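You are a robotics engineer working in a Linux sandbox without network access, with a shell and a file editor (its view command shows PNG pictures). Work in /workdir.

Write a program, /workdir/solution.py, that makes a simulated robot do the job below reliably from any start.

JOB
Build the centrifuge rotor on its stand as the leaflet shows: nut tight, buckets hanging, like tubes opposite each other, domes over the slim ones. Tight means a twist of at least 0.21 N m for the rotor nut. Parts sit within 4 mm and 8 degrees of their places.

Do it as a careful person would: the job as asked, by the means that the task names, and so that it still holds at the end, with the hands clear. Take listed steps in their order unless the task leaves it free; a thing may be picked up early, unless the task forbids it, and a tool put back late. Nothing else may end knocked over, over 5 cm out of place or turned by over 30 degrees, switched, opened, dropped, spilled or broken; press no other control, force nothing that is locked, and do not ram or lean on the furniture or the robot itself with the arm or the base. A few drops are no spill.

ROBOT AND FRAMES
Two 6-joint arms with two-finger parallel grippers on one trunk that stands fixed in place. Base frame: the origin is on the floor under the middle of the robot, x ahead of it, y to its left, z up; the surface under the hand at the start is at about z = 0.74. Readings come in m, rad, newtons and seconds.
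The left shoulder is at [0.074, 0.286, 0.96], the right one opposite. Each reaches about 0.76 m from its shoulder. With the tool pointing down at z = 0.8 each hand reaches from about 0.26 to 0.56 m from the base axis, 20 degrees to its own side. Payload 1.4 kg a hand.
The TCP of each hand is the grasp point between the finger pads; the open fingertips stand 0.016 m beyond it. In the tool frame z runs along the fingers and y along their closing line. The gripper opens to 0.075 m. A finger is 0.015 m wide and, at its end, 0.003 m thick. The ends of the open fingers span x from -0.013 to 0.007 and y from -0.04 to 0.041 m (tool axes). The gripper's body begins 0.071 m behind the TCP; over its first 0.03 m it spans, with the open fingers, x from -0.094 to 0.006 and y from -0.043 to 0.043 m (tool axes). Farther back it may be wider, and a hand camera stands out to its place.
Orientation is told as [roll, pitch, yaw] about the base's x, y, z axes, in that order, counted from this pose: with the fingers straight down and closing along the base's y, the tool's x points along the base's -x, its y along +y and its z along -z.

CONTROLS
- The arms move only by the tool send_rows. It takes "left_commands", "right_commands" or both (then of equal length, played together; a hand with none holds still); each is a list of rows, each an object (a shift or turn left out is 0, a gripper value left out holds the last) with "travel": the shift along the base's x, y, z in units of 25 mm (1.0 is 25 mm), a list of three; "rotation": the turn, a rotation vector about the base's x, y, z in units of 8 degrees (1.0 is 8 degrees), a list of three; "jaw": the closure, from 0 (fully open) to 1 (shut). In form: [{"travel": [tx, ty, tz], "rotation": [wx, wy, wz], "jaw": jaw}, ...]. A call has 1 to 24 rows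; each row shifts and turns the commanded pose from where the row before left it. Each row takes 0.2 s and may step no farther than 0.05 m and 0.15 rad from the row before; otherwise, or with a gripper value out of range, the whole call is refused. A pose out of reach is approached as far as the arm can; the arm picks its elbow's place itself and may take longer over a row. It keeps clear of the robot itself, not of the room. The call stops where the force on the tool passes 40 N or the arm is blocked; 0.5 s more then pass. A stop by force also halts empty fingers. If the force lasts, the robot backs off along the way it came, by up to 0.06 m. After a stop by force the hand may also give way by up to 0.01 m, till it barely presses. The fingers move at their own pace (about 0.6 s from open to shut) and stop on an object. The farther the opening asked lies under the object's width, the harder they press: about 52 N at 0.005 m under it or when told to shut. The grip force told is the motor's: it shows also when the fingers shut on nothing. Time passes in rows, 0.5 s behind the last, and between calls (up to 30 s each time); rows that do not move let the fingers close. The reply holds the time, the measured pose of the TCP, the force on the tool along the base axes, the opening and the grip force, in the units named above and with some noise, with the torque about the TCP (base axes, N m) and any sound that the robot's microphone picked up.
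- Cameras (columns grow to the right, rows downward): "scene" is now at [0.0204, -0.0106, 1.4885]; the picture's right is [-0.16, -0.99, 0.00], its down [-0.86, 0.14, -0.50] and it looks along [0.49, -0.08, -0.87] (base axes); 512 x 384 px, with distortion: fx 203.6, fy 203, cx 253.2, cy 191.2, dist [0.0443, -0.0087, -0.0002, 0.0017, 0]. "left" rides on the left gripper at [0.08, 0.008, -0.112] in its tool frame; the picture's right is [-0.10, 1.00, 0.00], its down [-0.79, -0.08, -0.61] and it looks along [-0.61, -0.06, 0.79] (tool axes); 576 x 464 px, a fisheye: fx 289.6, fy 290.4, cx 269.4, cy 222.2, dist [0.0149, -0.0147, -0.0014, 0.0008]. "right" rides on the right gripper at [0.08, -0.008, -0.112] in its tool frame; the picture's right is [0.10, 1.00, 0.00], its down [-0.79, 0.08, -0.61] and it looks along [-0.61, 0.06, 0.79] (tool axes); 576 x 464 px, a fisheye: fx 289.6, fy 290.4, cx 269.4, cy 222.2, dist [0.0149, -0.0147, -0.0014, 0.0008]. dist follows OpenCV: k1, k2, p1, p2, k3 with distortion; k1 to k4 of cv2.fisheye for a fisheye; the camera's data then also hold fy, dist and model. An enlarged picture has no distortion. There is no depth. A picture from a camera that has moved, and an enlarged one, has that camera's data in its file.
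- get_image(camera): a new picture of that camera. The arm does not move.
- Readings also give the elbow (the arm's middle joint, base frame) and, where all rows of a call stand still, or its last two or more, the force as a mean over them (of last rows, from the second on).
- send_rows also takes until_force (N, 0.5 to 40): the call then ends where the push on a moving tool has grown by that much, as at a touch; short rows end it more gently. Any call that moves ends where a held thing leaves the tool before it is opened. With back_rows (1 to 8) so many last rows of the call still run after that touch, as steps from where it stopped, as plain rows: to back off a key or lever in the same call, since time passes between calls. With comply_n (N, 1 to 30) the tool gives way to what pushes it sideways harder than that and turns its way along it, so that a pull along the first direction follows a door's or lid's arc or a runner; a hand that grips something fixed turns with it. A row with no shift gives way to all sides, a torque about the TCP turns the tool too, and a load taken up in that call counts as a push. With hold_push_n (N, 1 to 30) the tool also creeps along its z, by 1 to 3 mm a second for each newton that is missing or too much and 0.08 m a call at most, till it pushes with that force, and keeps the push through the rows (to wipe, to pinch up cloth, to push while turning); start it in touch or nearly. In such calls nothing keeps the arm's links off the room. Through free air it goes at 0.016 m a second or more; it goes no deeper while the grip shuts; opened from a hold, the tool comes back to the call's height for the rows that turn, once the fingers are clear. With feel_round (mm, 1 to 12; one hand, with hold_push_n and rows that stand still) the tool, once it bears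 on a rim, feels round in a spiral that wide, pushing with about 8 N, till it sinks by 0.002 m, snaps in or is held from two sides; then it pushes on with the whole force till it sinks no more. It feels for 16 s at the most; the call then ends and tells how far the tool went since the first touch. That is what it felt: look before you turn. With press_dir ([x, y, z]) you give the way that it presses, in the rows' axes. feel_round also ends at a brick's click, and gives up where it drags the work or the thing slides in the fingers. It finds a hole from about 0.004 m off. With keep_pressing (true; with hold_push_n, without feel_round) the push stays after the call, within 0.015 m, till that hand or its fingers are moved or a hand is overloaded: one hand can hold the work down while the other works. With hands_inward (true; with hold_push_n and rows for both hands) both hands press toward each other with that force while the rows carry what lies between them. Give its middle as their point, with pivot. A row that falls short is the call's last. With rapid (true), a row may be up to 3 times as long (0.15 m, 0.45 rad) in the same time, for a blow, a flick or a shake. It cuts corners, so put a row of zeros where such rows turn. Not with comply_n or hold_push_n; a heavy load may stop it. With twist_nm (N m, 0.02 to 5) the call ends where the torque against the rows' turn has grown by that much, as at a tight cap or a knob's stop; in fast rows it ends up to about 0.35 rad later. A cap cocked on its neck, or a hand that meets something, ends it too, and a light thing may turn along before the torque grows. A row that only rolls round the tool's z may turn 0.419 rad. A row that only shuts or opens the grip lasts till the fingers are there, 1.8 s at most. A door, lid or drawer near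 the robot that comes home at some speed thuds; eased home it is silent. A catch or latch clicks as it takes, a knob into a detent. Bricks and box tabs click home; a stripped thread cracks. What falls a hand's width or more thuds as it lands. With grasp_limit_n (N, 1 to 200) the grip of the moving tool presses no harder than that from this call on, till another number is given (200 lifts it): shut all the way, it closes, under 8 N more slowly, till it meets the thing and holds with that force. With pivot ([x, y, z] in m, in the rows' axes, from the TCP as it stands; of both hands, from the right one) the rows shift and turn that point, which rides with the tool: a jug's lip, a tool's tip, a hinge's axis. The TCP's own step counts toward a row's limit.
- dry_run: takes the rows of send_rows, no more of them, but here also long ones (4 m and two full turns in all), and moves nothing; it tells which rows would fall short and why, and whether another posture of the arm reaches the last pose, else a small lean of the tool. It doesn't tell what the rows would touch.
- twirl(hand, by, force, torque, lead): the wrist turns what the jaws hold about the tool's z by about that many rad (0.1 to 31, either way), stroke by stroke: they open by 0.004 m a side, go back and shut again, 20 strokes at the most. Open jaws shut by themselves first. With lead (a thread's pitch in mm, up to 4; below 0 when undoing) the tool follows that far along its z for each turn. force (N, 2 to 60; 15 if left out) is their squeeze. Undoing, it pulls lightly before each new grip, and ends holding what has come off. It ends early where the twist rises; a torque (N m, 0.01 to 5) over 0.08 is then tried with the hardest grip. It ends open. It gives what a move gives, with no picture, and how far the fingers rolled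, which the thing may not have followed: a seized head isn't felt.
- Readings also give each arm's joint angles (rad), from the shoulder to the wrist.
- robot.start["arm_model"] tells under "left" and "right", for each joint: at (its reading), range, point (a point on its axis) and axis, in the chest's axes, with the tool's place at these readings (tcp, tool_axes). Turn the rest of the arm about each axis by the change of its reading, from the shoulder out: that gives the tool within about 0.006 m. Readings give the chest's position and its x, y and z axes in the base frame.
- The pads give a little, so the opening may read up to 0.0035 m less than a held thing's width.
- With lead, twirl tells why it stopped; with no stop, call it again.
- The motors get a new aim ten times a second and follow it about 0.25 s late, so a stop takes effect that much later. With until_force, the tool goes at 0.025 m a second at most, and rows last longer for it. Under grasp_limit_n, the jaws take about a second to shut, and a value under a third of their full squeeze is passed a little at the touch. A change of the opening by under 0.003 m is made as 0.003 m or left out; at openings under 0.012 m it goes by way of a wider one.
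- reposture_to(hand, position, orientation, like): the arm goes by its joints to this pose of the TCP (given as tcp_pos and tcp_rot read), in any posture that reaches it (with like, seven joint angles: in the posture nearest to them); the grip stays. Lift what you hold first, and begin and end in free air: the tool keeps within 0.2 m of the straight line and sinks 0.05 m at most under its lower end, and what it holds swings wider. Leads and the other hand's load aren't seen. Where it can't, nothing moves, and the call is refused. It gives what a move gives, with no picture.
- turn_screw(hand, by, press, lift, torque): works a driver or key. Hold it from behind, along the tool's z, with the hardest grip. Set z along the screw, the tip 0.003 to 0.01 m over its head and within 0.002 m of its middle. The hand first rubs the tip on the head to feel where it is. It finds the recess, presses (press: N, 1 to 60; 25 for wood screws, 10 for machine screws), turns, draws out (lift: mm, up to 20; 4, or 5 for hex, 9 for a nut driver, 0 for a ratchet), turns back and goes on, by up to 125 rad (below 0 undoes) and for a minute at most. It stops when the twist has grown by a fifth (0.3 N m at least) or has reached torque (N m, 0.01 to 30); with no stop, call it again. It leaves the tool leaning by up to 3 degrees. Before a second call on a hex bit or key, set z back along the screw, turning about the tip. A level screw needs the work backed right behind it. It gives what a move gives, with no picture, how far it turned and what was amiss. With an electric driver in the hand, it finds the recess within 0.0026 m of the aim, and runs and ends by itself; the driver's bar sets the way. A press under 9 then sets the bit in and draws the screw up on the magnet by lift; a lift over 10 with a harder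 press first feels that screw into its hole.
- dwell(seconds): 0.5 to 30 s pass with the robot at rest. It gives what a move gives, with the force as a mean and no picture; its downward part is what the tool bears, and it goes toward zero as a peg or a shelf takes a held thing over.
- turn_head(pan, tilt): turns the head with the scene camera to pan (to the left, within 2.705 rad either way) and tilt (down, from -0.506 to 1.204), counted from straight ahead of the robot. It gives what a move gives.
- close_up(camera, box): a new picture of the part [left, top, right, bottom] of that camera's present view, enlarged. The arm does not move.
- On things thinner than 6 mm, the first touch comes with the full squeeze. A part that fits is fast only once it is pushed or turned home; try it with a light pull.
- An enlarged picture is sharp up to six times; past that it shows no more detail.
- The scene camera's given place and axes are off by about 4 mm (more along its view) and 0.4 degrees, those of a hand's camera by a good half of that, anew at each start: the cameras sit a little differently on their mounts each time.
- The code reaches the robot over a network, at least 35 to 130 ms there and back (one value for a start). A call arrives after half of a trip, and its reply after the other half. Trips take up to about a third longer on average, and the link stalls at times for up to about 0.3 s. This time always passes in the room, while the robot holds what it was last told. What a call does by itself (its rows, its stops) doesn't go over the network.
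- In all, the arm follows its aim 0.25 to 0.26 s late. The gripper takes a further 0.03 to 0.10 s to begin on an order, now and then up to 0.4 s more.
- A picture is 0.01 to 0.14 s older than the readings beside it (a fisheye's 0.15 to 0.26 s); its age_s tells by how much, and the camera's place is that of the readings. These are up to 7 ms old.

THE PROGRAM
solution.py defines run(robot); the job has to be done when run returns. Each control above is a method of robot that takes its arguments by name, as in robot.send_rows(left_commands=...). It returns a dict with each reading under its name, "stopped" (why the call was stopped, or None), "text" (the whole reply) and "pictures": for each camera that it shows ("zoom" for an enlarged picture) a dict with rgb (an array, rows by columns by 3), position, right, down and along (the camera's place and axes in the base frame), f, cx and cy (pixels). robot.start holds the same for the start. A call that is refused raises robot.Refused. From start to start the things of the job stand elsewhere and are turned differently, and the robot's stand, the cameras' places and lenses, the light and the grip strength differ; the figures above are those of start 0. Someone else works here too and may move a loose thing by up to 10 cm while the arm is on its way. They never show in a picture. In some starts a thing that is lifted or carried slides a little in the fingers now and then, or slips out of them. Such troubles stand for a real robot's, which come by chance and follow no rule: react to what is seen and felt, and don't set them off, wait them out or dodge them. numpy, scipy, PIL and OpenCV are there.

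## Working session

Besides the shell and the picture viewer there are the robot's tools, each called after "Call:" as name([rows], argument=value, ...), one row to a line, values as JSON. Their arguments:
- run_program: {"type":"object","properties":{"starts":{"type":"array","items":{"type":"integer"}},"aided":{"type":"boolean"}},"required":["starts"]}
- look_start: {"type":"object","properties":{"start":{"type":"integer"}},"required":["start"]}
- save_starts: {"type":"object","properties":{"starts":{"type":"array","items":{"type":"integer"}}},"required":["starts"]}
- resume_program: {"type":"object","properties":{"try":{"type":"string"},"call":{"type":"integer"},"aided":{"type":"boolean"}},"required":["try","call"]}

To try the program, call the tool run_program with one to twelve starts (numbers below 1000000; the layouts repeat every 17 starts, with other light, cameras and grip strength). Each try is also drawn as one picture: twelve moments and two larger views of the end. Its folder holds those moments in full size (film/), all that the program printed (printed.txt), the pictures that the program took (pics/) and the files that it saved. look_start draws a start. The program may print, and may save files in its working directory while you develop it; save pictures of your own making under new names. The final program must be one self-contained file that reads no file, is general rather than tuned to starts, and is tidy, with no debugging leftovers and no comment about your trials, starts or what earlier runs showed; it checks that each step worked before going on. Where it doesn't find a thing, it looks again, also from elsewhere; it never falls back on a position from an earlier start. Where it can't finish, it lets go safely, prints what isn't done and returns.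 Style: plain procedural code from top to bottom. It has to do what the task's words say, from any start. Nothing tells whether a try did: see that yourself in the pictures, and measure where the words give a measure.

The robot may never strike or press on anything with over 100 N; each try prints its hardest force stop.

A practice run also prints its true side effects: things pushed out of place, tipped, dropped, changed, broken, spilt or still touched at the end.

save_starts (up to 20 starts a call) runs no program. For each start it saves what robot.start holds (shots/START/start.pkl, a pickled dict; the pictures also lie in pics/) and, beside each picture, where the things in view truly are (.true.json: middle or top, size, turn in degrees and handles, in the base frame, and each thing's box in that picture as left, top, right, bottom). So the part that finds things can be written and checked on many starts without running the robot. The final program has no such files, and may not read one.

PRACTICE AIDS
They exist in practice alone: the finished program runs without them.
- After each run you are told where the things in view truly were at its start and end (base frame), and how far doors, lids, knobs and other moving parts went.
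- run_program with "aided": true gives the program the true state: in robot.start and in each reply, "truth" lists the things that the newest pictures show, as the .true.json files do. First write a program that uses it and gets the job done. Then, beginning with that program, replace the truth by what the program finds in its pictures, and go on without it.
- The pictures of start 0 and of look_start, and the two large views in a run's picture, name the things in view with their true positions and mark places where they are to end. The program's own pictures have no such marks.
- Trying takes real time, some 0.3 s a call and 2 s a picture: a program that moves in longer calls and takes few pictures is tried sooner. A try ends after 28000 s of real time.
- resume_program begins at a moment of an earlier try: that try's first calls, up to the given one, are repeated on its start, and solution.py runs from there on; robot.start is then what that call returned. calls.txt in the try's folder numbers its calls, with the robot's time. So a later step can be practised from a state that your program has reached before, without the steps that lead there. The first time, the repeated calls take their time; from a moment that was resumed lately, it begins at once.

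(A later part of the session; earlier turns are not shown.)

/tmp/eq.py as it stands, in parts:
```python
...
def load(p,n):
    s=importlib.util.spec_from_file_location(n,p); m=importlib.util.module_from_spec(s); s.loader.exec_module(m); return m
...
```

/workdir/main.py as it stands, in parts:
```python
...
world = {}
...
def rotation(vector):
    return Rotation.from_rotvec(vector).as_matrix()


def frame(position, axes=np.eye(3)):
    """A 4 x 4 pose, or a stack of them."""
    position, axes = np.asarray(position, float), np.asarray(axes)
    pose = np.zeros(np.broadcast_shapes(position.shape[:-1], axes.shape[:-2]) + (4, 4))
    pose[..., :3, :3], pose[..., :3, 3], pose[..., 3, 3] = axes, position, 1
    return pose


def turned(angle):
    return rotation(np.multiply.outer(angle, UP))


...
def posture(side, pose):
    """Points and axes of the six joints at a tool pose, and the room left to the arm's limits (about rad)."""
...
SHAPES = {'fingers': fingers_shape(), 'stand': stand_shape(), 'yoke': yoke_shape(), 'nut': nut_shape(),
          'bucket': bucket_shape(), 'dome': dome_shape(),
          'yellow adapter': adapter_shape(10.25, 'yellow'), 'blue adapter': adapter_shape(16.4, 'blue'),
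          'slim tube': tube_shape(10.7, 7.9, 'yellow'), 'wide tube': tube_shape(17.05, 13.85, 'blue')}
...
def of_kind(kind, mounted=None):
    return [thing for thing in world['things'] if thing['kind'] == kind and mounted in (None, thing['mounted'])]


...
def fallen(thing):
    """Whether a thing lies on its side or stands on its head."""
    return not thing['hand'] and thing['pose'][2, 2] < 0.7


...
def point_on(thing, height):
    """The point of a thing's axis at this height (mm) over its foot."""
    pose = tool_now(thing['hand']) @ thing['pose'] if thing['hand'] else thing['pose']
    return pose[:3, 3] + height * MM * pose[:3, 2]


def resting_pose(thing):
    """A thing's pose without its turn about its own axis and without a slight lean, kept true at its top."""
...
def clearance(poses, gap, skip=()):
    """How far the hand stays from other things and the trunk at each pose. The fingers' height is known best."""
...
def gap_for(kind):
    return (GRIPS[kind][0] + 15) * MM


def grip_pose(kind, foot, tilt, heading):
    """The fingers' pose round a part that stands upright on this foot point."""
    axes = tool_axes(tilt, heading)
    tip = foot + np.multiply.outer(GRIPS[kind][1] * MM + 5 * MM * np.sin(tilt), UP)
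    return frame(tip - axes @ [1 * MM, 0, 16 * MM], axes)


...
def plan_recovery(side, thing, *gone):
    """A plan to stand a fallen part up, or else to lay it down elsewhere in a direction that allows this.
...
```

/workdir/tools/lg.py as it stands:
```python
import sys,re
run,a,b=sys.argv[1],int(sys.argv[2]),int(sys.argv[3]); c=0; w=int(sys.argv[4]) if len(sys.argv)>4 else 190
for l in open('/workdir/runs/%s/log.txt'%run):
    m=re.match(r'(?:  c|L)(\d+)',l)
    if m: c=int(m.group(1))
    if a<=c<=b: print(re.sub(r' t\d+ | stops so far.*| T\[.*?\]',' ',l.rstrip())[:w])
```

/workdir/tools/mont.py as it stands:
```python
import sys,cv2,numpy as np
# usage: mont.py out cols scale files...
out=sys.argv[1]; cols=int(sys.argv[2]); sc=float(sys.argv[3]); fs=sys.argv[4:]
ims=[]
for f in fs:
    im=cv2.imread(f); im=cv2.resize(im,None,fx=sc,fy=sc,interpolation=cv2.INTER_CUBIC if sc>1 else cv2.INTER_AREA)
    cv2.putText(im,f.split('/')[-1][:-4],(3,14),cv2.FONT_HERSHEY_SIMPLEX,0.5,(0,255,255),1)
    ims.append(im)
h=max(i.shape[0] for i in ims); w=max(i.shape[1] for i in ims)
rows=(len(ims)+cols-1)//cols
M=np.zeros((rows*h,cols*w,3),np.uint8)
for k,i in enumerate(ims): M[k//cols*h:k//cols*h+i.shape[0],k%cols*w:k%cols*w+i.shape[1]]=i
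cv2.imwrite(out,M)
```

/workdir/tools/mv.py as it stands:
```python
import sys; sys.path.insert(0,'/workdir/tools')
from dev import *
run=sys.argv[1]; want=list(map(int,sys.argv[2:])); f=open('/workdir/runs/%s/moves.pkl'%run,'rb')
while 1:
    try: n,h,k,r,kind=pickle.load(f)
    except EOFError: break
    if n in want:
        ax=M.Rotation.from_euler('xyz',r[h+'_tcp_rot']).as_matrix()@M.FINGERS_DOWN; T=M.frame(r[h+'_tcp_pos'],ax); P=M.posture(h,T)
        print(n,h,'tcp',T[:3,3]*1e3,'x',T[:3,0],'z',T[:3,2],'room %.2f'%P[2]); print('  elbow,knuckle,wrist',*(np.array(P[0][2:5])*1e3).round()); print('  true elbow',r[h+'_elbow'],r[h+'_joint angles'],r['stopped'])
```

```bash
cd /workdir && python tools/lg.py 032_start304 453 1210 150 | grep -v "^L" | awk 'NR<60' ; echo ...; python tools/lg.py 032_start304 1120 1160 200; python tools/lg.py 032_start304 1200 1300 200 | tail -40
```

```text
  c454 l n8 d[-67.2 7.2 -8.1] r[2.3 8.3 16.8] -> [265.5 449.3 1019.2] F[0.3 0.4 -0.4]  w75.1
  c455 r n8 d[69.1 7.5 8.4] r[2.4 -9.1 17.0] -> [330.0 -441.1 1030.8] F[0.5 0.7 -0.3]  w74.7
  c462 r n7 d[-69.7 -7.2 -7.1] r[-1.9 8.6 -16.4] -> [263.1 -450.7 1020.5] F[1.7 0.2 0.1]  w74.7
  c463 l n14 d[131.0 -300.1 9.1] r[5.1 -21.7 23.1] -> [397.9 150.5 1030.3] F[0.1 0.4 -0.9]  w75.1
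  c471 l n15 d[-133.4 301.3 -8.0] r[-5.0 21.9 -22.5] -> [259.9 450.0 1020.3] F[0.0 -1.3 -0.7]  w75.1
  c472 r n15 d[141.0 283.2 5.4] r[-9.4 -18.6 -23.0] -> [398.1 -149.5 1032.4] F[-0.7 -1.1 -0.9]  w74.7
  c480 r n17 d[273.1 -4.4 -130.7] r[8.1 -29.7 59.4] -> [669.1 -154.8 904.5] F[-2.6 0.6 -0.2]  w74.7
  c482 r n20 d[-414.3 -279.7 121.9] r[-14.7 47.6 -33.5] -> [263.1 -449.3 1017.1] F[0.2 0.7 -0.6]  w74.7
  c483 l n10 d[47.6 -168.7 18.0] r[0.1 -6.3 -0.3] -> [308.3 282.4 1039.7] F[-0.6 0.4 0.0]  w75.1
  c491 l n10 d[-45.8 165.9 -17.1] r[0.0 6.1 0.3] -> [261.4 448.0 1021.4] F[-0.8 -1.8 -1.1]  w75.1
  c492 r n10 d[47.1 159.9 20.9] r[-2.8 -4.6 -0.3] -> [306.1 -283.2 1040.8] F[-0.6 -0.6 -1.0]  w74.7
  c500 r n10 d[-46.4 -157.4 -17.4] r[2.2 4.3 -0.2] -> [260.1 -448.3 1019.5] F[-0.2 0.9 -0.6]  w74.7
  c501 l n15 d[63.3 -325.1 -3.1] r[-2.6 -8.8 -29.0] -> [327.9 120.3 1018.7] F[-1.5 1.5 -1.9]  w75.1
  c509 l n15 d[-62.4 327.3 3.0] r[2.3 9.0 28.8] -> [263.2 448.7 1020.7] F[-0.4 -1.0 -1.0]  w75.1
  c510 r n15 d[73.5 311.9 -2.2] r[0.3 -7.7 28.7] -> [329.7 -121.4 1020.8] F[-1.3 -1.3 -1.2]  w74.7
  c518 r n15 d[-73.4 -312.0 1.3] r[-0.1 7.8 -28.6] -> [261.7 -448.6 1019.6] F[-0.4 1.1 -0.5]  w74.7
  c519 l n11 d[133.4 -179.9 15.6] r[0.0 -26.5 0.0] -> [397.2 268.9 1041.4] F[-0.8 -0.5 0.3]  w75.1
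  c526 l n11 d[-133.5 182.0 -15.9] r[-0.2 26.5 0.1] -> [263.2 448.7 1021.1] F[0.0 -1.1 -0.7]  w75.1
  c527 r n11 d[140.2 167.2 13.5] r[-2.5 -24.6 -0.1] -> [398.8 -271.2 1041.8] F[-0.7 -0.6 -0.3]  w74.7
  c533 r n12 d[162.6 36.7 -138.1] r[0.4 11.1 -23.2] -> [563.6 -230.6 902.1] F[-0.2 0.0 -0.3]  w74.7
  c535 r n16 d[-303.0 -202.6 121.7] r[7.0 13.3 22.5] -> [262.8 -449.4 1017.0] F[-0.3 -1.6 1.2]  w74.7
  c536 l n10 d[43.9 -167.6 17.4] r[0.9 -5.8 -0.1] -> [306.2 283.1 1040.0] F[-0.3 0.6 -1.2]  w75.1
  c544 l n10 d[-44.0 165.1 -17.3] r[-0.8 5.8 0.4] -> [260.9 447.9 1020.9] F[-1.1 -1.3 -0.7]  w75.1
  c545 r n10 d[48.0 159.9 21.4] r[-1.7 -5.0 0.2] -> [306.6 -280.2 1040.3] F[-0.8 0.4 -1.3]  w74.7
  c553 r n10 d[-47.9 -160.8 -17.3] r[1.7 4.5 -0.4] -> [259.6 -448.6 1022.4] F[0.1 0.9 -0.5]  w74.7
  c554 l n15 d[63.6 -325.2 -2.5] r[-2.4 -9.0 -29.1] -> [328.7 121.7 1019.3] F[-1.1 1.0 -0.6]  w75.1
  c562 l n15 d[-63.1 325.6 2.7] r[2.3 9.1 28.9] -> [262.8 449.1 1020.4] F[-0.6 -1.0 -0.1]  w75.1
  c563 r n15 d[73.9 312.1 -4.9] r[0.2 -7.4 29.0] -> [330.2 -120.7 1018.8] F[-1.3 -1.0 -0.4]  w74.7
  c571 r n15 d[-73.6 -312.9 3.0] r[-0.5 7.6 -28.9] -> [261.4 -449.5 1020.3] F[-0.8 0.1 0.1]  w74.7
  c572 l n11 d[133.7 -180.6 15.8] r[-0.1 -26.3 -0.0] -> [397.5 270.6 1041.8] F[-0.3 0.7 -0.9]  w75.1
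  c579 l n11 d[-133.7 180.3 -16.8] r[0.1 26.3 0.0] -> [263.3 449.0 1018.4] F[-1.1 -1.0 -0.2]  w75.1
  c580 r n11 d[140.9 168.5 12.9] r[-2.2 -24.8 0.0] -> [396.3 -270.0 1038.9] F[-1.3 0.6 -0.9]  w74.7
  c588 r n11 d[-138.4 -168.8 -10.9] r[2.3 24.5 -0.1] -> [263.1 -448.0 1021.1] F[-0.8 0.4 -0.5]  w74.7
  c589 l n10 d[14.1 -176.7 -26.3] r[1.0 5.9 -0.3] -> [278.0 269.3 996.7] F[-0.4 0.1 1.1]  w75.1
  c597 l n10 d[-14.8 178.7 23.3] r[-1.0 -5.7 0.3] -> [258.8 447.8 1016.8] F[-0.9 -0.9 -0.5]  w75.1
  c598 r n10 d[16.6 169.1 -27.2] r[-2.1 7.4 0.3] -> [280.7 -271.3 994.4] F[0.1 -0.2 0.7]  w74.7
  c606 r n10 d[-20.6 -168.2 24.5] r[2.4 -6.7 -0.3] -> [259.9 -448.3 1019.6] F[-0.9 0.1 -0.7]  w74.7
  c607 l n8 d[70.5 -9.5 11.5] r[-2.4 -8.6 -17.4] -> [329.7 440.9 1029.2] F[-0.1 -1.7 -0.4]  w75.1
  c615 l n7 d[-68.9 9.0 -6.4] r[2.2 8.3 16.4] -> [264.8 450.9 1022.3] F[0.3 -0.3 0.8]  w75.1
  c616 r n8 d[69.4 6.6 8.5] r[2.2 -9.5 17.3] -> [326.0 -440.7 1030.7] F[-1.7 0.0 0.1]  w74.7
  c623 r n8 d[-66.1 -7.2 -7.5] r[-1.8 8.8 -16.9] -> [266.5 -449.2 1018.8] F[1.2 -0.3 0.8]  w74.7
  c624 l n15 d[131.0 -301.2 6.4] r[5.1 -21.3 23.4] -> [397.2 151.0 1030.2] F[-0.8 0.3 -0.5]  w75.1
  c632 l n14 d[-131.8 300.2 -7.6] r[-5.0 21.4 -22.3] -> [260.9 448.4 1021.5] F[-0.1 -1.2 0.3]  w75.1
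  c633 r n14 d[138.8 281.2 7.4] r[-9.7 -18.4 -22.7] -> [398.7 -152.2 1030.2] F[-0.9 -0.1 -0.6]  w74.7
  c641 r n14 d[-142.9 -279.9 -6.0] r[9.3 18.7 22.0] -> [261.5 -448.4 1020.6] F[-0.7 0.1 -0.8]  w74.7
  c642 l n13 d[255.5 -133.6 -23.6] r[-2.6 -20.4 -11.7] -> [516.5 321.2 1001.2] F[-0.7 -0.4 0.6]  w75.1
  c647 l n13 d[-252.3 132.9 21.5] r[2.3 20.4 11.2] -> [266.6 446.6 1018.3] F[0.6 0.5 -0.1]  w75.1
  c648 r n19 d[317.8 344.1 -126.9] r[9.4 -30.4 36.6] -> [571.1 -88.5 902.2] F[-1.8 -0.2 -1.1]  w74.7
  c650 r n19 d[-317.4 -342.8 123.3] r[-8.9 30.4 -35.5] -> [262.1 -445.4 1015.6] F[0.0 0.2 -0.3]  w74.7
  c651 l n10 d[40.4 -165.1 20.7] r[0.8 -5.9 0.1] -> [302.9 281.9 1041.8] F[-1.1 -0.3 -0.6]  w75.1
  c659 l n10 d[-39.7 166.8 -19.3] r[-0.6 5.8 0.1] -> [261.6 449.9 1018.8] F[0.0 0.2 -0.2]  w75.1
  c660 r n10 d[48.6 156.0 22.2] r[-2.7 -4.2 -0.6] -> [307.6 -282.1 1040.8] F[-0.5 -0.7 -0.5]  w74.7
  c668 r n10 d[-48.7 -158.5 -17.1] r[2.2 4.3 -0.4] -> [261.7 -451.0 1022.6] F[0.3 0.5 -0.5]  w74.7
  c669 l n15 d[61.3 -326.7 -0.4] r[-2.4 -9.0 -29.0] -> [330.6 119.0 1020.6] F[-0.6 -0.4 0.3]  w75.1
  c677 l n15 d[-62.7 328.1 1.3] r[2.6 9.2 28.7] -> [260.3 451.6 1020.4] F[-0.7 -0.2 -0.3]  w75.1
  c678 r n15 d[73.3 314.1 -5.3] r[0.3 -7.8 28.9] -> [328.3 -120.7 1020.7] F[-0.3 0.1 -0.7]  w74.7
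  c686 r n15 d[-73.4 -312.0 1.9] r[-0.4 8.0 -28.7] -> [260.4 -446.1 1018.6] F[-0.3 -0.6 -1.2]  w74.7
  c687 l n11 d[135.1 -183.2 15.8] r[-0.3 -26.3 0.0] -> [400.1 268.4 1040.4] F[-0.3 0.7 0.0]  w75.1
  c694 l n11 d[-135.5 182.9 -15.5] r[0.1 26.2 0.0] -> [262.1 447.7 1022.1] F[-0.1 -0.1 -0.7]  w75.1
...
L1120 r f289 corr[0.2 0.4 0.3 0.0 -0.1 0.1] fi1:90 st2:55 bl3:91 bl4:82 ye5:89 ye6:90 do7:73 do8:61 nu9:73 wi10:80 sl11:72 wi14:78 bu16:73 bu17:73 bu18:72 yo20:43
  c1121 r n10 d[-49.4 -159.0 -18.0] r[2.3 4.5 -0.8] -> [261.0 -449.4 1020.7] F[-0.7 1.1 -0.7]  w74.7
  c1122 l n15 d[58.5 -325.6 -2.7] r[-2.4 -8.8 -29.0] -> [329.5 123.5 1020.3] F[0.0 1.3 0.3]  w75.1
L1123 l f1842 corr[-0.4 -0.3 -0.4 0.0 0.0 0.0] fi0:95 nu9:92 bu16:97 bu18:90 yo20:86 bu126:5
L1124 l f289 corr[0.1 0.3 0.4 -0.1 -0.1 0.0] fi0:87 st2:60 bl3:88 ye5:81 ye6:89 do7:71 do8:65 nu9:71 bu16:66 bu18:68 yo20:49
L1125 l f540 corr[-0.1 -0.0 0.1 -0.0 0.0 -0.0] st2:77 bl3:95 do8:77 bu16:84
L1126 l f560 corr[-0.0 -0.3 0.1 0.0 -0.0 -0.0] bl3:94 do7:79 do8:73
L1127 l f1206 corr[0.0 -0.3 0.2 -0.0 -0.0 -0.0] fi0:93 st2:78 bu18:81 yo20:82
L1128 l f972 corr[0.1 -0.4 0.0 0.0 -0.0 -0.1] fi0:91 bl3:94 ye5:92 ye6:90 do7:80 do8:76 bu16:83 yo20:76
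L1129 l f289 corr[0.2 0.1 0.3 0.0 -0.0 0.0] fi0:84 st2:63 bl3:88 ye5:79 ye6:91 do7:68 do8:60 nu9:78 bu16:67 bu18:70 yo20:52
  c1130 l n15 d[-58.2 324.0 0.2] r[2.6 9.1 28.8] -> [261.6 446.7 1019.3] F[-0.4 -1.1 -0.6]  w75.1
  c1131 r n15 d[77.5 312.5 -3.9] r[0.3 -7.9 29.0] -> [328.4 -122.4 1019.0] F[-0.5 -1.2 -1.2]  w74.7
L1132 r f1403 corr[0.0 -0.4 -0.6 -0.1 0.1 -0.1] fi1:93 nu9:97 bu17:97 yo20:83 bu127:6
L1133 r f289 corr[-0.5 0.2 0.5 0.0 -0.0 0.0] fi1:92 st2:65 bl3:96 ye5:85 ye6:89 nu9:90 wi10:81 sl11:81 wi14:82 sl15:85 bu16:69 bu17:73 bu18:72 yo20:53
L1134 r f571 corr[0.1 -0.4 -0.2 0.0 -0.0 0.0] ye5:88 ye6:89 do8:82 wi10:83 sl11:90 wi14:91 bu17:86 yo20:68
L1135 r f878 corr[0.0 0.2 0.1 0.0 -0.0 0.0] fi1:89 wi10:79 sl11:91 bu17:88 yo20:79
L1136 r f584 corr[0.3 0.3 0.1 -0.0 -0.0 0.0] bl4:93 ye5:90 ye6:93 wi10:81 sl11:93 wi14:90 sl15:76
L1137 r f554 corr[0.1 0.1 0.0 -0.0 -0.1 0.0] bl3:96 bu16:83 yo20:56
L1138 r f289 corr[-0.4 0.4 0.4 0.1 -0.1 0.1] fi1:92 st2:65 bl3:97 ye5:81 ye6:82 nu9:90 wi10:80 sl11:78 wi14:83 sl15:87 bu16:70 bu17:73 bu18:75 yo20:56
  c1139 r n15 d[-77.1 -310.2 3.3] r[-0.0 8.1 -28.6] -> [262.1 -447.4 1020.2] F[-0.8 0.1 -0.4]  w74.7
  c1140 l n11 d[131.9 -179.9 17.0] r[-0.6 -26.4 -0.0] -> [398.7 271.2 1041.2] F[-0.1 0.2 0.0]  w75.1
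L1141 l f902 corr[-0.8 0.2 0.0 0.1 -0.0 -0.0] st2:70 nu9:94 wi10:86 bu16:79 bu17:92 bu18:85 yo20:82 bu128:0
L1142 l f289 corr[0.2 0.0 0.1 -0.0 -0.0 0.0] fi0:95 st2:65 nu9:76 wi10:82 bu16:83 bu17:72 bu18:75 yo20:47
L1143 l f710 corr[-0.0 -0.2 -0.3 -0.0 0.0 -0.0] st2:74 nu9:95 bu16:82 bu18:80 yo20:87
L1144 l f289 corr[0.2 -0.2 0.1 -0.0 -0.0 0.0] fi0:95 st2:68 nu9:78 wi10:80 bu16:85 bu17:65 bu18:77 yo20:50 bu129:51
  c1145 l n11 d[-131.1 181.2 -16.4] r[0.7 26.2 0.1] -> [262.0 446.1 1022.0] F[-0.3 -0.9 -0.5]  w75.1
  c1146 r n19 d[324.6 339.5 -126.7] r[10.4 -30.3 39.8] -> [576.0 -88.3 904.8] F[-0.7 -0.6 0.1]  w74.7
L1147 r f631 corr[0.2 -0.5 0.2 -0.0 0.1 -0.2] nu9:100 bu18:80 yo20:92 bu129:18
== take c1147 right bucket score-0.39 tilt114 take-10 put0 LYING seat [391.8 -494.4 764.9] axis [0.5 0.9 0.0]
  c1148 r n8 d[-0.0 7.5 0.3] r[-18.3 5.6 2.7] -> [569.4 -81.4 875.2] F[2.0 0.8 -1.0]  w64.6
L1149 r f289 corr[4.8 2.9 15.7 1.1 -2.1 0.1] nu9:5 bu16:0 bu18:3 yo20:15 bu130:3
L1150 r f798 corr[0.5 0.1 -0.3 0.0 -0.1 -0.0] nu9:5 bu18:8 yo20:6 bu130:2
L1151 r f289 corr[-0.7 -0.3 -2.3 -0.2 0.3 0.0] nu9:13 bu16:17 bu18:18 yo20:10
L1152 r f622 corr[-0.1 0.0 0.1 -0.0 0.0 0.0] nu9:15 bu18:19 yo20:18
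L1153 r f239 corr[-0.1 0.1 0.3 -0.0 0.0 0.0] nu9:8 bu16:25 bu17:42 bu18:16 yo20:10
L1154 r f560 corr[-0.2 0.1 0.2 -0.0 -0.0 0.0] nu9:15 bu18:17 yo20:7
L1155 r f289 corr[0.0 0.0 0.3 0.0 -0.0 0.0] nu9:18 bu16:23 bu18:13 yo20:9
== take -> False
  c1156 r n4 d[0.1 -0.0 29.9] r[0.0 -0.0 -0.0] -> [573.9 -78.2 891.8] F[1.9 -0.6 -0.6]  w64.6  right hand out of reach, approached as far as the arm can: row 1 (row 1: the arm can't take that pose fro
  c1157 l n10 d[42.1 -165.4 16.4] r[0.3 -5.8 -0.2] -> [306.9 282.0 1038.2] F[0.0 0.9 0.0]  w75.1
L1158 l f1406 corr[-0.6 0.5 -0.3 -0.0 -0.1 -0.0] st2:88 nu9:96 bu16:90 bu17:86 bu18:84 yo20:85 bu131:13
L1159 l f289 corr[0.2 0.1 0.1 0.0 -0.0 0.0] fi0:95 st2:52 bl3:86 ye6:83 do8:94 nu9:72 wi10:71 sl11:47 wi14:67 sl15:43 bu16:82 bu17:64 bu18:70 yo20:44
L1160 l f307 corr[0.0 -0.0 0.0 0.0 -0.0 -0.0]
  c1201 l n11 d[-131.2 181.5 -15.6] r[0.5 26.2 0.0] -> [261.3 446.6 1020.7] F[-0.7 -0.9 -0.4]  w75.1
  c1202 r n11 d[142.5 165.5 12.0] r[-3.1 -24.8 -0.1] -> [397.3 -270.5 1039.6] F[-1.0 -0.2 -0.8]  w74.7
L1203 r f1190 corr[-0.0 -0.3 -2.7 -0.1 0.1 -0.1] nu9:91 bu17:92 bu18:82 yo20:84 bu136:3
L1204 r f289 corr[-0.3 0.1 0.7 0.1 -0.1 0.0] fi1:92 st2:58 bl4:82 ye5:86 ye6:91 nu9:86 wi10:83 sl11:78 wi14:82 sl15:73 bu16:73 bu17:75 bu18:70 yo20:52
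L1205 r f958 corr[0.2 -0.2 -0.2 -0.0 0.0 0.0] st2:36 nu9:90 bu16:82 bu17:92 bu18:72 yo20:85
L1206 r f772 corr[0.2 -0.1 0.2 0.0 -0.0 0.0] ye5:91 ye6:94 wi10:86 sl11:88 wi14:86 bu17:94 yo20:80
L1207 r f289 corr[0.1 0.4 0.6 0.1 -0.1 0.1] fi1:93 st2:57 bl4:82 ye5:83 ye6:92 nu9:86 wi10:84 sl11:78 wi14:83 sl15:76 bu16:72 bu17:77 bu18:70 yo20:54 bu137:72
  c1208 r n12 d[170.3 34.9 -134.8] r[0.5 10.3 -22.3] -> [572.3 -226.2 907.3] F[-0.2 0.0 0.1]  w74.7
L1209 r f611 corr[-1.9 -0.9 -3.2 0.0 0.0 -0.1] wi10:94 sl11:86 wi14:93 bu137:46
Traceback (most recent call last):
  File "solution.py", line 8, in run
    checkpoint(); log('#### '+step.__name__); step()
                                              ~~~~^^
  File "/workdir/main.py", line 1779, in hang_buckets
    fill([make_seat('bucket', of_kind('yoke')[0], 12, [75, 0, -67.3], entry=73, play=6, turn=k * np.pi / 2)
    ~~~~^^^^^^^^^^^^^^^^^^^^^^^^^^^^^^^^^^^^^^^^^^^^^^^^^^^^^^^^^^^^^^^^^^^^^^^^^^^^^^^^^^^^^^^^^^^^^^^^^^^
  File "/workdir/main.py", line 1639, in fill
    raise Unfinished(f"a {seat['kind']} could not be put into its place")
main.Unfinished: a bucket could not be put into its place

  c1210 r n16 d[-314.4 -200.6 119.3] r[7.0 14.1 21.6] -> [263.1 -450.9 1017.6] F[0.3 -0.5 0.3]  w74.7
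   stand          est [506.4 -91.4 804.9] lean[-0.0 0.2] yaw 72.9 | ([0.505, -0.094, 0.804], -110.0, 0, [0.74, 0.869])
   blue adapter   est [339.9 -160.3 787.5] lean[-0.0 -0.1] yaw -0.0 | ([0.337, -0.156, 0.787], -88.0, 0, [0.74, 0.835])
   blue adapter   est [564.2 -499.6 784.8] lean[0.0 -0.1] yaw 0.0 | ([0.546, -0.501, 0.787], -87.0, 0, [0.74, 0.835])
   yellow adapter est [485.6 -393.7 788.4] lean[-0.2 0.0] yaw -0.0 | ([0.474, -0.395, 0.787], -86.0, 0, [0.74, 0.835])
   yellow adapter est [468.2 -322.2 789.3] lean[-0.2 0.1] yaw -0.0 | ([0.46, -0.323, 0.787], -108.0, 0, [0.74, 0.835])
   dome           est [349.4 -352.0 770.8] lean[0.0 -0.3] yaw 0.0 | ([0.34, -0.349, 0.77], -81.0, 0, [0.74, 0.8])
   dome           est [314.8 -244.3 770.7] lean[0.2 -0.2] yaw 0.0 | ([0.309, -0.24, 0.77], -116.0, 0, [0.74, 0.8])
   nut            est [505.6 -91.4 864.9] lean[-0.5 -0.1] yaw 55.3 | None
   wide tube      est [560.5 -255.1 802.6] lean[-0.5 1.3] yaw -0.0 | ([0.553, -0.258, 0.803], -83.0, 0, [0.744, 0.862])
   slim tube      est [570.6 -313.0 801.5] lean[-0.4 1.1] yaw -0.0 | ([0.56, -0.316, 0.803], -83.0, 0, [0.744, 0.862])
   wide tube      est [579.3 -370.4 801.7] lean[-0.2 1.3] yaw -0.0 | ([0.567, -0.373, 0.803], -83.0, 0, [0.744, 0.862])
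   slim tube      est [587.3 -427.0 801.7] lean[0.7 0.5] yaw -0.0 | ([0.574, -0.431, 0.803], -83.0, 0, [0.744, 0.862])
   bucket         est [433.5 -69.3 813.8] lean[0.3 0.1] yaw 161.8 | ([0.434, -0.069, 0.814], -20.0, 0, [0.77, 0.858])
   bucket         est [482.6 -163.7 814.3] lean[0.3 0.1] yaw 73.0 | ([0.48, -0.165, 0.814], -109.0, 0, [0.77, 0.858])
   bucket         est [529.2 -20.7 813.9] lean[0.2 -0.0] yaw 72.2 | ([0.531, -0.024, 0.814], -110.0, 0, [0.77, 0.858])
   yoke           est [505.1 -91.8 840.7] lean[-0.1 0.0] yaw -17.8 | ([0.505, -0.094, 0.84], -110.0, 0, [0.825, 0.855])
rss 243 cpu 1693
```

```bash
cd /workdir && ls runs/032_start304/ck | sort -n | tr '\n' ' '; python tools/mont.py view/a.png 3 0.75 runs/032_start304/ov/0266.jpg runs/032_start304/ov/0269.jpg runs/032_start304/ov/0375.jpg runs/032_start304/ov/0481.jpg runs/032_start304/ov/1147.jpg runs/032_start304/ov/1149.jpg; cat > /tmp/t1.py <<'EOF'
import sys; sys.path.insert(0,'/workdir/tools')
from dev import *
for ck in (267,315,370):
    import glob
    fs=sorted(int(f.split('/')[-1][:-4]) for f in glob.glob('/workdir/runs/032_start304/ck/*.pkl'))
for ck in [f for f in fs if 260<f<400]:
    M.world.update(pickle.load(open('/workdir/runs/032_start304/ck/%d.pkl'%ck,'rb')))
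    for t in M.world['things']: t.update(M.SHAPES[t['kind']])
    for t in M.of_kind('bucket'):
        if M.fallen(t):
            print(ck,'foot',M.point_on(t,0)*1e3,'top',M.point_on(t,88)*1e3,[ (s,round(M.plan_recovery(s,t)['score'],2)) for s in M.SIGN])
EOF
python /tmp/t1.py
```

```text
0.pkl 20.pkl 29.pkl 37.pkl 60.pkl 69.pkl 217.pkl 231.pkl 267.pkl 279.pkl 312.pkl 321.pkl 344.pkl 354.pkl 1147.pkl 1209.pkl 267 foot [574.32 -87.62 765.  ] top [638.38 -27.29 765.2 ] [('left', np.float64(-1.37)), ('right', np.float64(-0.32))]
279 foot [574.49 -87.41 764.68] top [638.92 -27.48 764.63] [('left', np.float64(-1.33)), ('right', np.float64(-0.45))]
312 foot [574.51 -87.33 764.65] top [638.97 -27.43 764.6 ] [('left', np.float64(-1.34)), ('right', np.float64(-0.45))]
321 foot [574.9  -87.1  764.56] top [639.17 -26.99 764.43] [('left', np.float64(-1.38)), ('right', np.float64(-0.33))]
344 foot [574.76 -87.13 764.55] top [638.9  -26.88 764.58] [('left', np.float64(-1.36)), ('right', np.float64(-0.33))]
354 foot [573.98 -87.61 764.71] top [638.27 -27.51 764.64] [('left', np.float64(-1.34)), ('right', np.float64(-0.43))]
```

View /workdir/view/a.png

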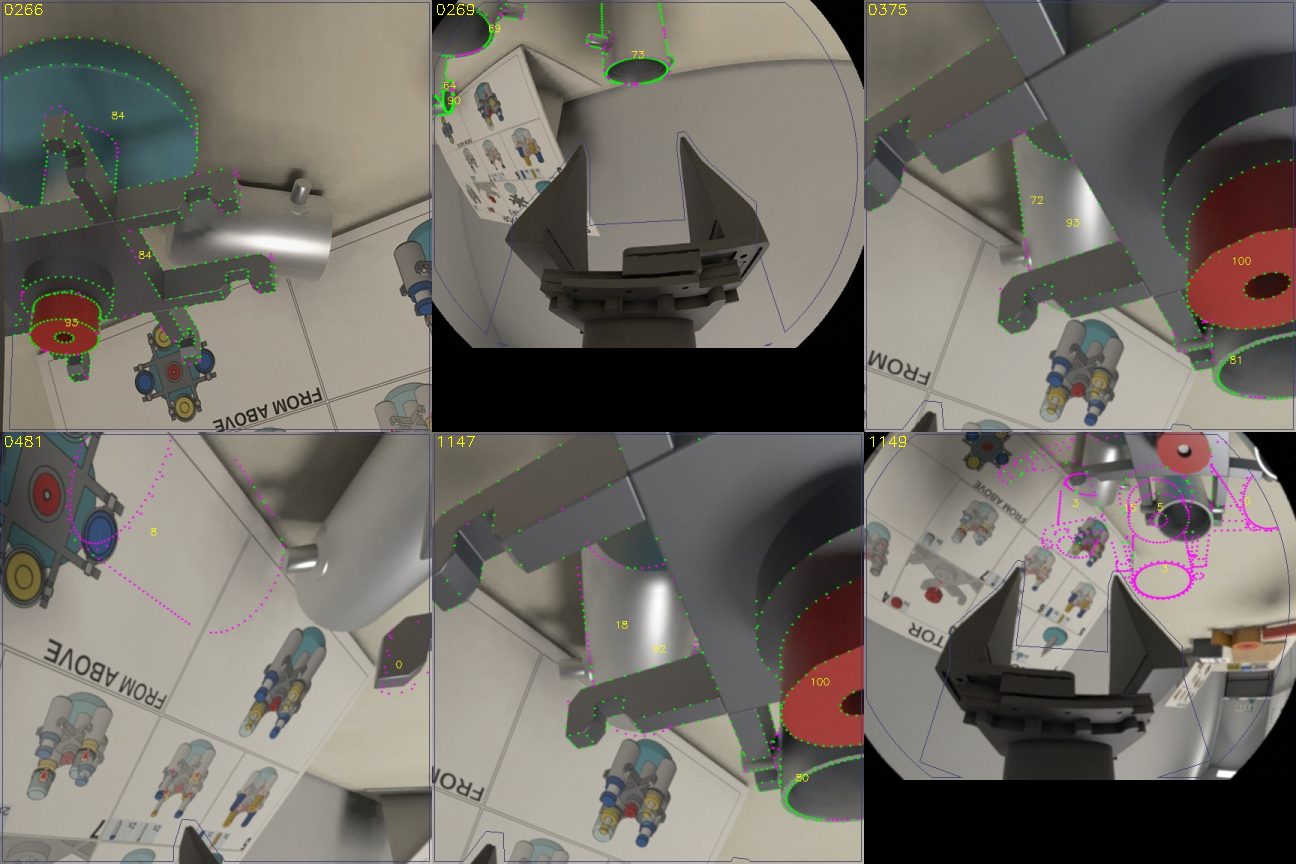

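```bash
cd /workdir && cat > /tmp/t2.py <<'EOF'
import sys; sys.path.insert(0,'/workdir/tools')
from dev import *
for ck in (267,354):
  M.world.update(pickle.load(open('/workdir/runs/032_start304/ck/%d.pkl'%ck,'rb')))
  for t in M.world['things']: t.update(M.SHAPES[t['kind']])
  t=[t for t in M.of_kind('bucket') if M.fallen(t)][0]
  now=M.resting_pose(t)
  for side in M.SIGN:
    rows=[]
    for drop in (0,10,20,30,40,55,68):
      for sl in range(20,161,8):
        for flip in (0,1):
          g=M.grip_pose('bucket',np.array([6,0,-drop])*1e-3,np.radians(sl),0)
          if flip: g=g@M.frame([0,0,0],M.turned(np.pi))
          for r in range(-50,51,10):
            for sk in (-20,-10,0,10,20):
              P=now@M.frame([0,0,0],M.turned(np.radians(r)))@g
              P=M.frame(P[:3,3],M.rotation(P[:3,2]*np.radians(sk))@P[:3,:3])
              rows.append((drop,sl,flip,r,sk,P))
    Ps=np.array([r[-1] for r in rows])
    reach=M.posture(side,Ps)[2]; ok=reach>-0.1
    cl=np.full(len(Ps),-9.); 
    idx=np.flatnonzero(ok)
    for k in range(0,len(idx),500): cl[idx[k:k+500]]=M.clearance(Ps[idx[k:k+500]],M.gap_for('bucket'),[t])
    sc=np.minimum(reach/0.3,cl/0.015)
    for k in np.argsort(-sc)[:5]: print(ck,side,rows[k][:5],'reach %.2f cl %.1f'%(reach[k],cl[k]*1e3),Ps[k][:3,3],Ps[k][:3,2])
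EOF
python /tmp/t2.py; python tools/mv.py 032_start304 1146 1148 1156 2>&1 | cut -c1-400 | head -30
```

```text
267 left (0, 100, 0, -30, -10) reach -0.05 cl -1.7 [ 0.63 -0.03  0.77] [ 0.46 -0.24 -0.85]
267 left (0, 84, 1, -30, 0) reach -0.05 cl -2.3 [ 0.63 -0.03  0.77] [ 0.26 -0.43 -0.86]
267 left (20, 68, 1, -40, -20) reach -0.01 cl -2.8 [ 0.62 -0.04  0.77] [ 0.14 -0.69 -0.71]
267 left (30, 92, 0, -30, -20) reach -0.02 cl -3.0 [ 0.61 -0.05  0.77] [ 0.37 -0.34 -0.87]
267 left (55, 92, 0, -30, 0) reach -0.06 cl -2.6 [ 0.59 -0.06  0.77] [ 0.37 -0.34 -0.87]
267 right (10, 132, 0, 20, -10) reach 0.11 cl -5.8 [ 0.62 -0.05  0.77] [ 0.31  0.64 -0.7 ]
267 right (30, 116, 0, 0, -10) reach -0.05 cl -6.0 [ 0.61 -0.06  0.77] [ 0.32  0.3  -0.9 ]
267 right (30, 108, 0, -20, -20) reach -0.10 cl -6.2 [ 0.61 -0.05  0.77] [ 0.45 -0.02 -0.89]
267 right (0, 140, 0, 30, -20) reach 0.23 cl -6.3 [ 0.63 -0.04  0.77] [ 0.34  0.76 -0.56]
267 right (68, 100, 0, -30, 20) reach -0.05 cl -6.4 [ 0.58 -0.08  0.77] [ 0.46 -0.24 -0.85]
354 left (0, 100, 0, -30, -10) reach -0.05 cl -2.8 [ 0.63 -0.03  0.77] [ 0.46 -0.24 -0.85]
354 left (10, 100, 0, -30, 0) reach -0.08 cl -3.6 [ 0.62 -0.04  0.77] [ 0.46 -0.24 -0.85]
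354 left (10, 100, 0, -30, -10) reach -0.02 cl -3.9 [ 0.62 -0.04  0.77] [ 0.46 -0.24 -0.85]
354 left (10, 92, 0, -30, -20) reach -0.08 cl 5.7 [ 0.62 -0.03  0.77] [ 0.37 -0.34 -0.87]
354 left (20, 92, 0, -30, -20) reach -0.05 cl -4.3 [ 0.62 -0.04  0.77] [ 0.37 -0.34 -0.87]
354 right (10, 132, 0, 20, -10) reach 0.11 cl -5.7 [ 0.62 -0.05  0.77] [ 0.32  0.64 -0.7 ]
354 right (0, 140, 0, 30, -20) reach 0.24 cl -6.4 [ 0.63 -0.04  0.77] [ 0.34  0.76 -0.56]
354 right (20, 132, 0, 40, -20) reach -0.00 cl -6.9 [ 0.61 -0.06  0.77] [ 0.16  0.81 -0.57]
354 right (20, 132, 0, 30, -20) reach 0.11 cl -7.1 [ 0.61 -0.06  0.77] [ 0.24  0.73 -0.64]
354 right (0, 140, 0, 20, -20) reach 0.33 cl -7.1 [ 0.63 -0.04  0.77] [ 0.41  0.68 -0.6 ]
1146 right tcp [577.6 -94.7 896.9] x [-0.63 -0.49 -0.6 ] z [ 0.45  0.41 -0.8 ] room 0.38
  elbow,knuckle,wrist [ 254. -234. 1149.] [ 491. -154. 1117.] [ 531. -141. 1056.]
  true elbow [0.2539, -0.235, 1.1491] [0.326, 0.773, 0.0, 1.166, 0.595, 1.326, -0.271] None
1148 right tcp [569.2 -89.6 869.9] x [-0.67 -0.68 -0.3 ] z [ 0.29  0.13 -0.95] room -0.05
  elbow,knuckle,wrist [ 306. -190. 1047.] [ 529.  -91. 1111.] [ 550.  -81. 1041.]
  true elbow [0.3059, -0.19, 1.0461] [0.419, 1.237, 0.0, 0.314, 1.265, 1.571, -0.351] None
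1156 right tcp [573.5 -87.  884. ] x [-0.66 -0.67 -0.33] z [ 0.32  0.14 -0.94] room -0.05
  elbow,knuckle,wrist [ 303. -191. 1056.] [ 525.  -92. 1123.] [ 549.  -81. 1054.]
  true elbow [0.3032, -0.191, 1.0541] [0.421, 1.206, 0.0, 0.326, 1.246, 1.571, -0.351] None
```

```bash
cd /workdir && cat tools/drops.py; python tools/drops.py 028 032 2>&1 | cut -c1-260 | head -60
```

```text
"""where lost parts came to rest"""
import pickle,sys,glob,re,numpy as np
NAME={'bucket':'bucket','yellow adapter':'adapter','blue adapter':'adapter','slim tube':'tube','wide tube':'tube','dome':'dome','nut':'nut','yoke':'yoke'}
for d in sorted(sum([glob.glob('/workdir/runs/%s*'%a) for a in sys.argv[1:]],[])):
    try: L=open(d+'/log.txt').read().split('\n')
    except: continue
    ks=sorted(int(f.split('/')[-1][:-4]) for f in glob.glob(d+'/lk/*.pkl'))
    kind=None; ev=[]
    for i,l in enumerate(L):
        m=re.match(r'== set_in c\d+ \w+ (.*?) score',l)
        if m: kind=m.group(1)
        if 'left the tool' in l or l.startswith('== DROP'):
            ll=l if 'left the tool' in l else L[i+1]
            m=re.match(r'\s+c(\d+) .* d\[(.*?)\].*-> \[(.*?)\]',ll)
            if m and (not ev or ev[-1][0]!=int(m.group(1))): ev.append((int(m.group(1)),kind,m.group(2),m.group(3),'drop' if l.startswith('==') else 'slip'))
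    print(d.split('/')[-1],open(d+'/printed.txt').read().strip().replace('\n',' | ')[:150])
    for c,kind,dd,at,how in ev:
        def truth(k): return [q for q in pickle.load(open(d+'/lk/%d.pkl'%k,'rb'))[3] or [] if NAME[kind] in q['name']]
        before=[q for k in [k for k in ks if k<c][-25:] for q in truth(k)]
        new={}
        for k in [k for k in ks if k>c][:22]:
            for q in truth(k):
                if all(np.linalg.norm(np.subtract(q['centre'],b['centre']))>.006 for b in before) and not new: new[k]=(q['centre'],q['yaw'],q['tilt'])
        print('   c%d %s %-14s way[%s] hand at [%s] -> %s'%(c,how,kind,dd,at,new))
028_start0 A nut has slipped out of the fingers. | A bucket has slipped out of the fingers. | FAIL hang_buckets Unfinished('a bucket was not found') | FAIL inser
   c66 drop nut            way[45.8 82.9 11.7] hand at [330.3 -292.2 848.0] -> {}
   c125 drop bucket         way[-62.4 -177.2 66.4] hand at [599.4 196.5 949.4] -> {128: ([0.508, 0.254, 0.784], -128.0, 180)}
   c1664 drop slim tube      way[-8.2 181.2 6.2] hand at [553.7 -83.7 1012.3] -> {1667: ([0.623, -0.095, 0.75], -36.0, 88)}
   c1844 drop wide tube      way[-117.7 25.7 35.4] hand at [451.1 -179.4 984.6] -> {1847: ([0.49, -0.178, 0.799], -87.0, 7)}
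028_start1 A wide tube has slipped out of the fingers. | FAIL insert_tubes Unfinished('a wide tube was not found') | A dome has slipped out of the fingers. | FAI
   c453 drop wide tube      way[-114.7 122.2 98.4] hand at [467.8 -204.7 1049.0] -> {456: ([0.555, -0.192, 0.756], -13.0, 88)}
   c515 drop dome           way[85.7 237.9 160.7] hand at [442.6 -72.1 982.8] -> {518: ([0.319, -0.191, 0.77], -66.0, 0)}
028_start10 A bucket has slipped out of the fingers. | FAIL hang_buckets Unfinished('a bucket was not found')
   c159 drop bucket         way[-62.9 -123.2 103.8] hand at [517.3 94.2 966.8] -> {162: ([0.501, 0.066, 0.774], 8.0, 75)}
028_start11 A nut has slipped out of the fingers. | FAIL fasten_nut Unfinished('a nut was not found') | A bucket has slipped out of the fingers. | A bucket has sl
   c61 drop nut            way[41.7 293.1 12.8] hand at [452.1 -152.1 893.8] -> {}
   c126 drop bucket         way[-35.8 -79.1 21.3] hand at [540.8 16.3 990.2] -> {129: ([0.561, 0.05, 0.784], -87.0, 0)}
   c254 drop bucket         way[-88.1 -3.8 -2.1] hand at [474.7 62.5 977.6] -> {257: ([0.538, 0.053, 0.784], -76.0, 0)}
   c288 slip bucket         way[-0.7 1.4 139.9] hand at [540.6 62.7 940.0] -> {291: ([0.474, 0.098, 0.765], -82.0, 90)}
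   c1097 drop slim tube      way[-75.0 193.0 77.0] hand at [481.2 -119.0 1018.1] -> {1100: ([0.456, -0.148, 0.75], -91.0, 88)}
   c1382 drop slim tube      way[-15.4 53.5 5.9] hand at [514.4 -366.4 948.4] -> {}
028_start2 A bucket has slipped out of the fingers. | A blue adapter has slipped out of the fingers. | FAIL insert_adapters Unfinished('a blue adapter was not fo
   c212 drop bucket         way[-10.5 -129.4 40.0] hand at [485.3 219.0 906.6] -> {216: ([0.446, 0.366, 0.765], -165.0, 90)}
   c384 drop blue adapter   way[12.6 275.6 123.0] hand at [386.7 -179.3 982.8] -> {388: ([0.395, -0.236, 0.847], -31.0, 0)}
   c532 drop slim tube      way[-53.2 85.9 5.4] hand at [523.0 -254.1 1013.5] -> {535: ([0.153, -0.558, 0.01], 88.0, 88)}
   c633 drop dome           way[66.3 76.4 94.4] hand at [374.1 -98.1 968.2] -> {636: ([0.449, -0.216, 0.77], -137.0, 180)}
028_start3 A yoke has slipped out of the fingers. | A bucket has slipped out of the fingers. | FAIL hang_buckets Unfinished('a bucket was not found') | A slim tu
   c62 drop yoke           way[20.8 -45.9 1.7] hand at [404.0 170.0 908.5] -> {80: ([0.472, -0.05, 0.897], -123.0, 0)}
   c214 drop bucket         way[-23.6 -28.2 101.0] hand at [562.6 60.1 962.9] -> {217: ([0.597, 0.028, 0.765], -136.0, 90)}
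   c550 drop slim tube      way[-82.2 128.2 7.8] hand at [459.7 -183.9 1015.5] -> {553: ([0.464, -0.186, 0.75], -128.0, 88)}
   c890 drop dome           way[108.6 186.8 131.3] hand at [424.4 -122.3 950.6] -> {894: ([-0.001, -0.128, 0.17], -125.0, 180)}
028_start4 A nut has slipped out of the fingers. | A slim tube has slipped out of the fingers. | A slim tube has slipped out of the fingers. | FAIL insert_tubes 
   c58 drop nut            way[55.2 151.0 7.1] hand at [411.7 -290.3 876.9] -> {}
   c445 drop slim tube      way[1.4 205.2 61.2] hand at [539.4 -248.0 1009.4] -> {448: ([0.376, -0.316, 0.75], -19.0, 88)}
   c538 drop slim tube      way[-125.5 264.5 22.0] hand at [409.0 -74.6 1019.6] -> {541: ([0.862, 0.132, 0.01], -168.0, 88)}
   c682 drop dome           way[99.1 52.4 161.8] hand at [403.4 -202.6 978.1] -> {685: ([0.366, -0.222, 0.77], -85.0, 0)}
028_start5 A yoke has slipped out of the fingers. | FAIL mount_yoke Unfinished('a yoke was not found')
   c31 drop yoke           way[66.4 -188.3 42.3] hand at [464.0 -20.6 945.6] -> {34: ([0.436, 0.017, 0.77], -110.0, 10)}
028_start6 A nut has slipped out of the fingers. | A bucket has slipped out of the fingers. | A dome has slipped out of the fingers.
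   c62 drop nut            way[114.1 331.5 50.6] hand at [491.2 -63.7 917.7] -> {}
   c219 drop bucket         way[-4.9 -57.1 102.4] hand at [553.1 77.2 970.3] -> {222: ([0.552, 0.138, 0.784], -102.0, 0)}
   c586 drop dome           way[37.9 9.9 130.1] hand at [349.6 -130.1 943.4] -> {590: ([0.358, -0.124, 0.77], -102.0, 0)}
028_start7 A bucket has slipped out of the fingers. | A bucket has slipped out of the fingers. | A bucket has slipped out of the fingers. | A wide tube has slipp
   c87 drop bucket         way[-33.7 -181.6 87.0] hand at [602.4 80.7 954.2] -> {90: ([0.63, 0.241, 0.765], 38.0, 90)}
   c117 slip bucket         way[-0.4 -0.1 106.6] hand at [542.9 282.6 844.7] -> {121: ([0.538, 0.231, 0.765], 172.0, 90)}
   c303 drop bucket         way[-3.0 -125.9 85.1] hand at [498.6 102.5 951.2] -> {306: ([0.47, 0.224, 0.765], 41.0, 90)}
   c530 drop wide tube      way[-35.1 110.4 15.0] hand at [560.0 -108.0 1011.6] -> {533: ([0.589, -0.145, 0.799], -85.0, 0)}
   c779 drop slim tube      way[-83.9 79.4 64.6] hand at [509.6 -194.8 1016.8] -> {782: ([0.508, -0.298, 0.75], 78.0, 88)}
   c1084 drop dome           way[106.8 131.8 163.0] hand at [433.9 -81.2 983.2] -> {1087: ([0.401, -0.143, 0.767], -17.0, 93)}
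028_start8 A bucket has slipped out of the fingers. | A bucket has slipped out of the fingers. | FAIL hang_buckets Unfinished('a bucket has fallen where no hand 
   c101 slip bucket         way[-39.9 -401.4 158.2] hand at [541.7 -96.2 1010.5] -> {104: ([0.648, -0.195, 0.765], -117.0, 90)}
   c193 slip bucket         way[7.1 -5.0 17.2] hand at [569.2 66.0 886.7] -> {197: ([0.534, 0.126, 0.765], -133.0, 90)}
   c277 drop yellow adapter way[76.5 225.2 119.1] hand at [547.5 -141.8 990.3] -> {280: ([0.439, -0.198, 0.787], -83.0, 0)}
   c555 slip blue adapter   way[3.1 -1.5 7.5] hand at [450.5 -448.5 866.1] -> {582: ([0.447, -0.453, 0.871], -66.0, 1)}
   c603 slip blue adapter   way[3.5 -1.5 8.7] hand at [446.2 -448.6 863.4] -> {624: ([0.437, -0.449, 0.787], -65.0, 0)}
   c621 slip blue adapter   way[0.2 -0.0 22.1] hand at [442.6 -447.5 856.9] -> {624: ([0.437, -0.449, 0.787], -65.0, 0)}
   c634 drop slim tube      way[-44.3 262.5 15.2] hand at [559.5 -52.6 1017.0] -> {637: ([0.58, -0.084, 0.797], -65.0, 16)}
   c883 drop dome           way[72.5 91.9 125.6] hand at [407.4 -225.1 945.0] -> {887: ([0.378, -0.267, 0.77], -71.0, 0)}
028_start9 A nut has slipped out of the fingers. | A yellow adapter has slipped out of the fingers. | A yellow adapter has slipped out of the fingers. | FAIL che
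   c57 drop nut            way[20.6 25.8 36.1] hand at [300.8 -327.9 818.8] -> {}
   c301 drop yellow adapter way[46.7 135.4 121.4] hand at [510.4 -152.6 994.1] -> {304: ([0.575, -0.166, 0.761], -74.0, 90)}
   c414 slip yellow adapter way[-0.6 -0.4 135.5] hand at [601.4 -170.5 881.5] -> {418: ([0.565, -0.171, 0.761], -72.0, 90)}
032_start300 The nut is tightened with 0.56 N m. | DONE
032_start301 The nut is tightened with 0.41 N m. | A bucket has slipped out of the fingers. | A yellow adapter has slipped out of the fingers. | DONE
```

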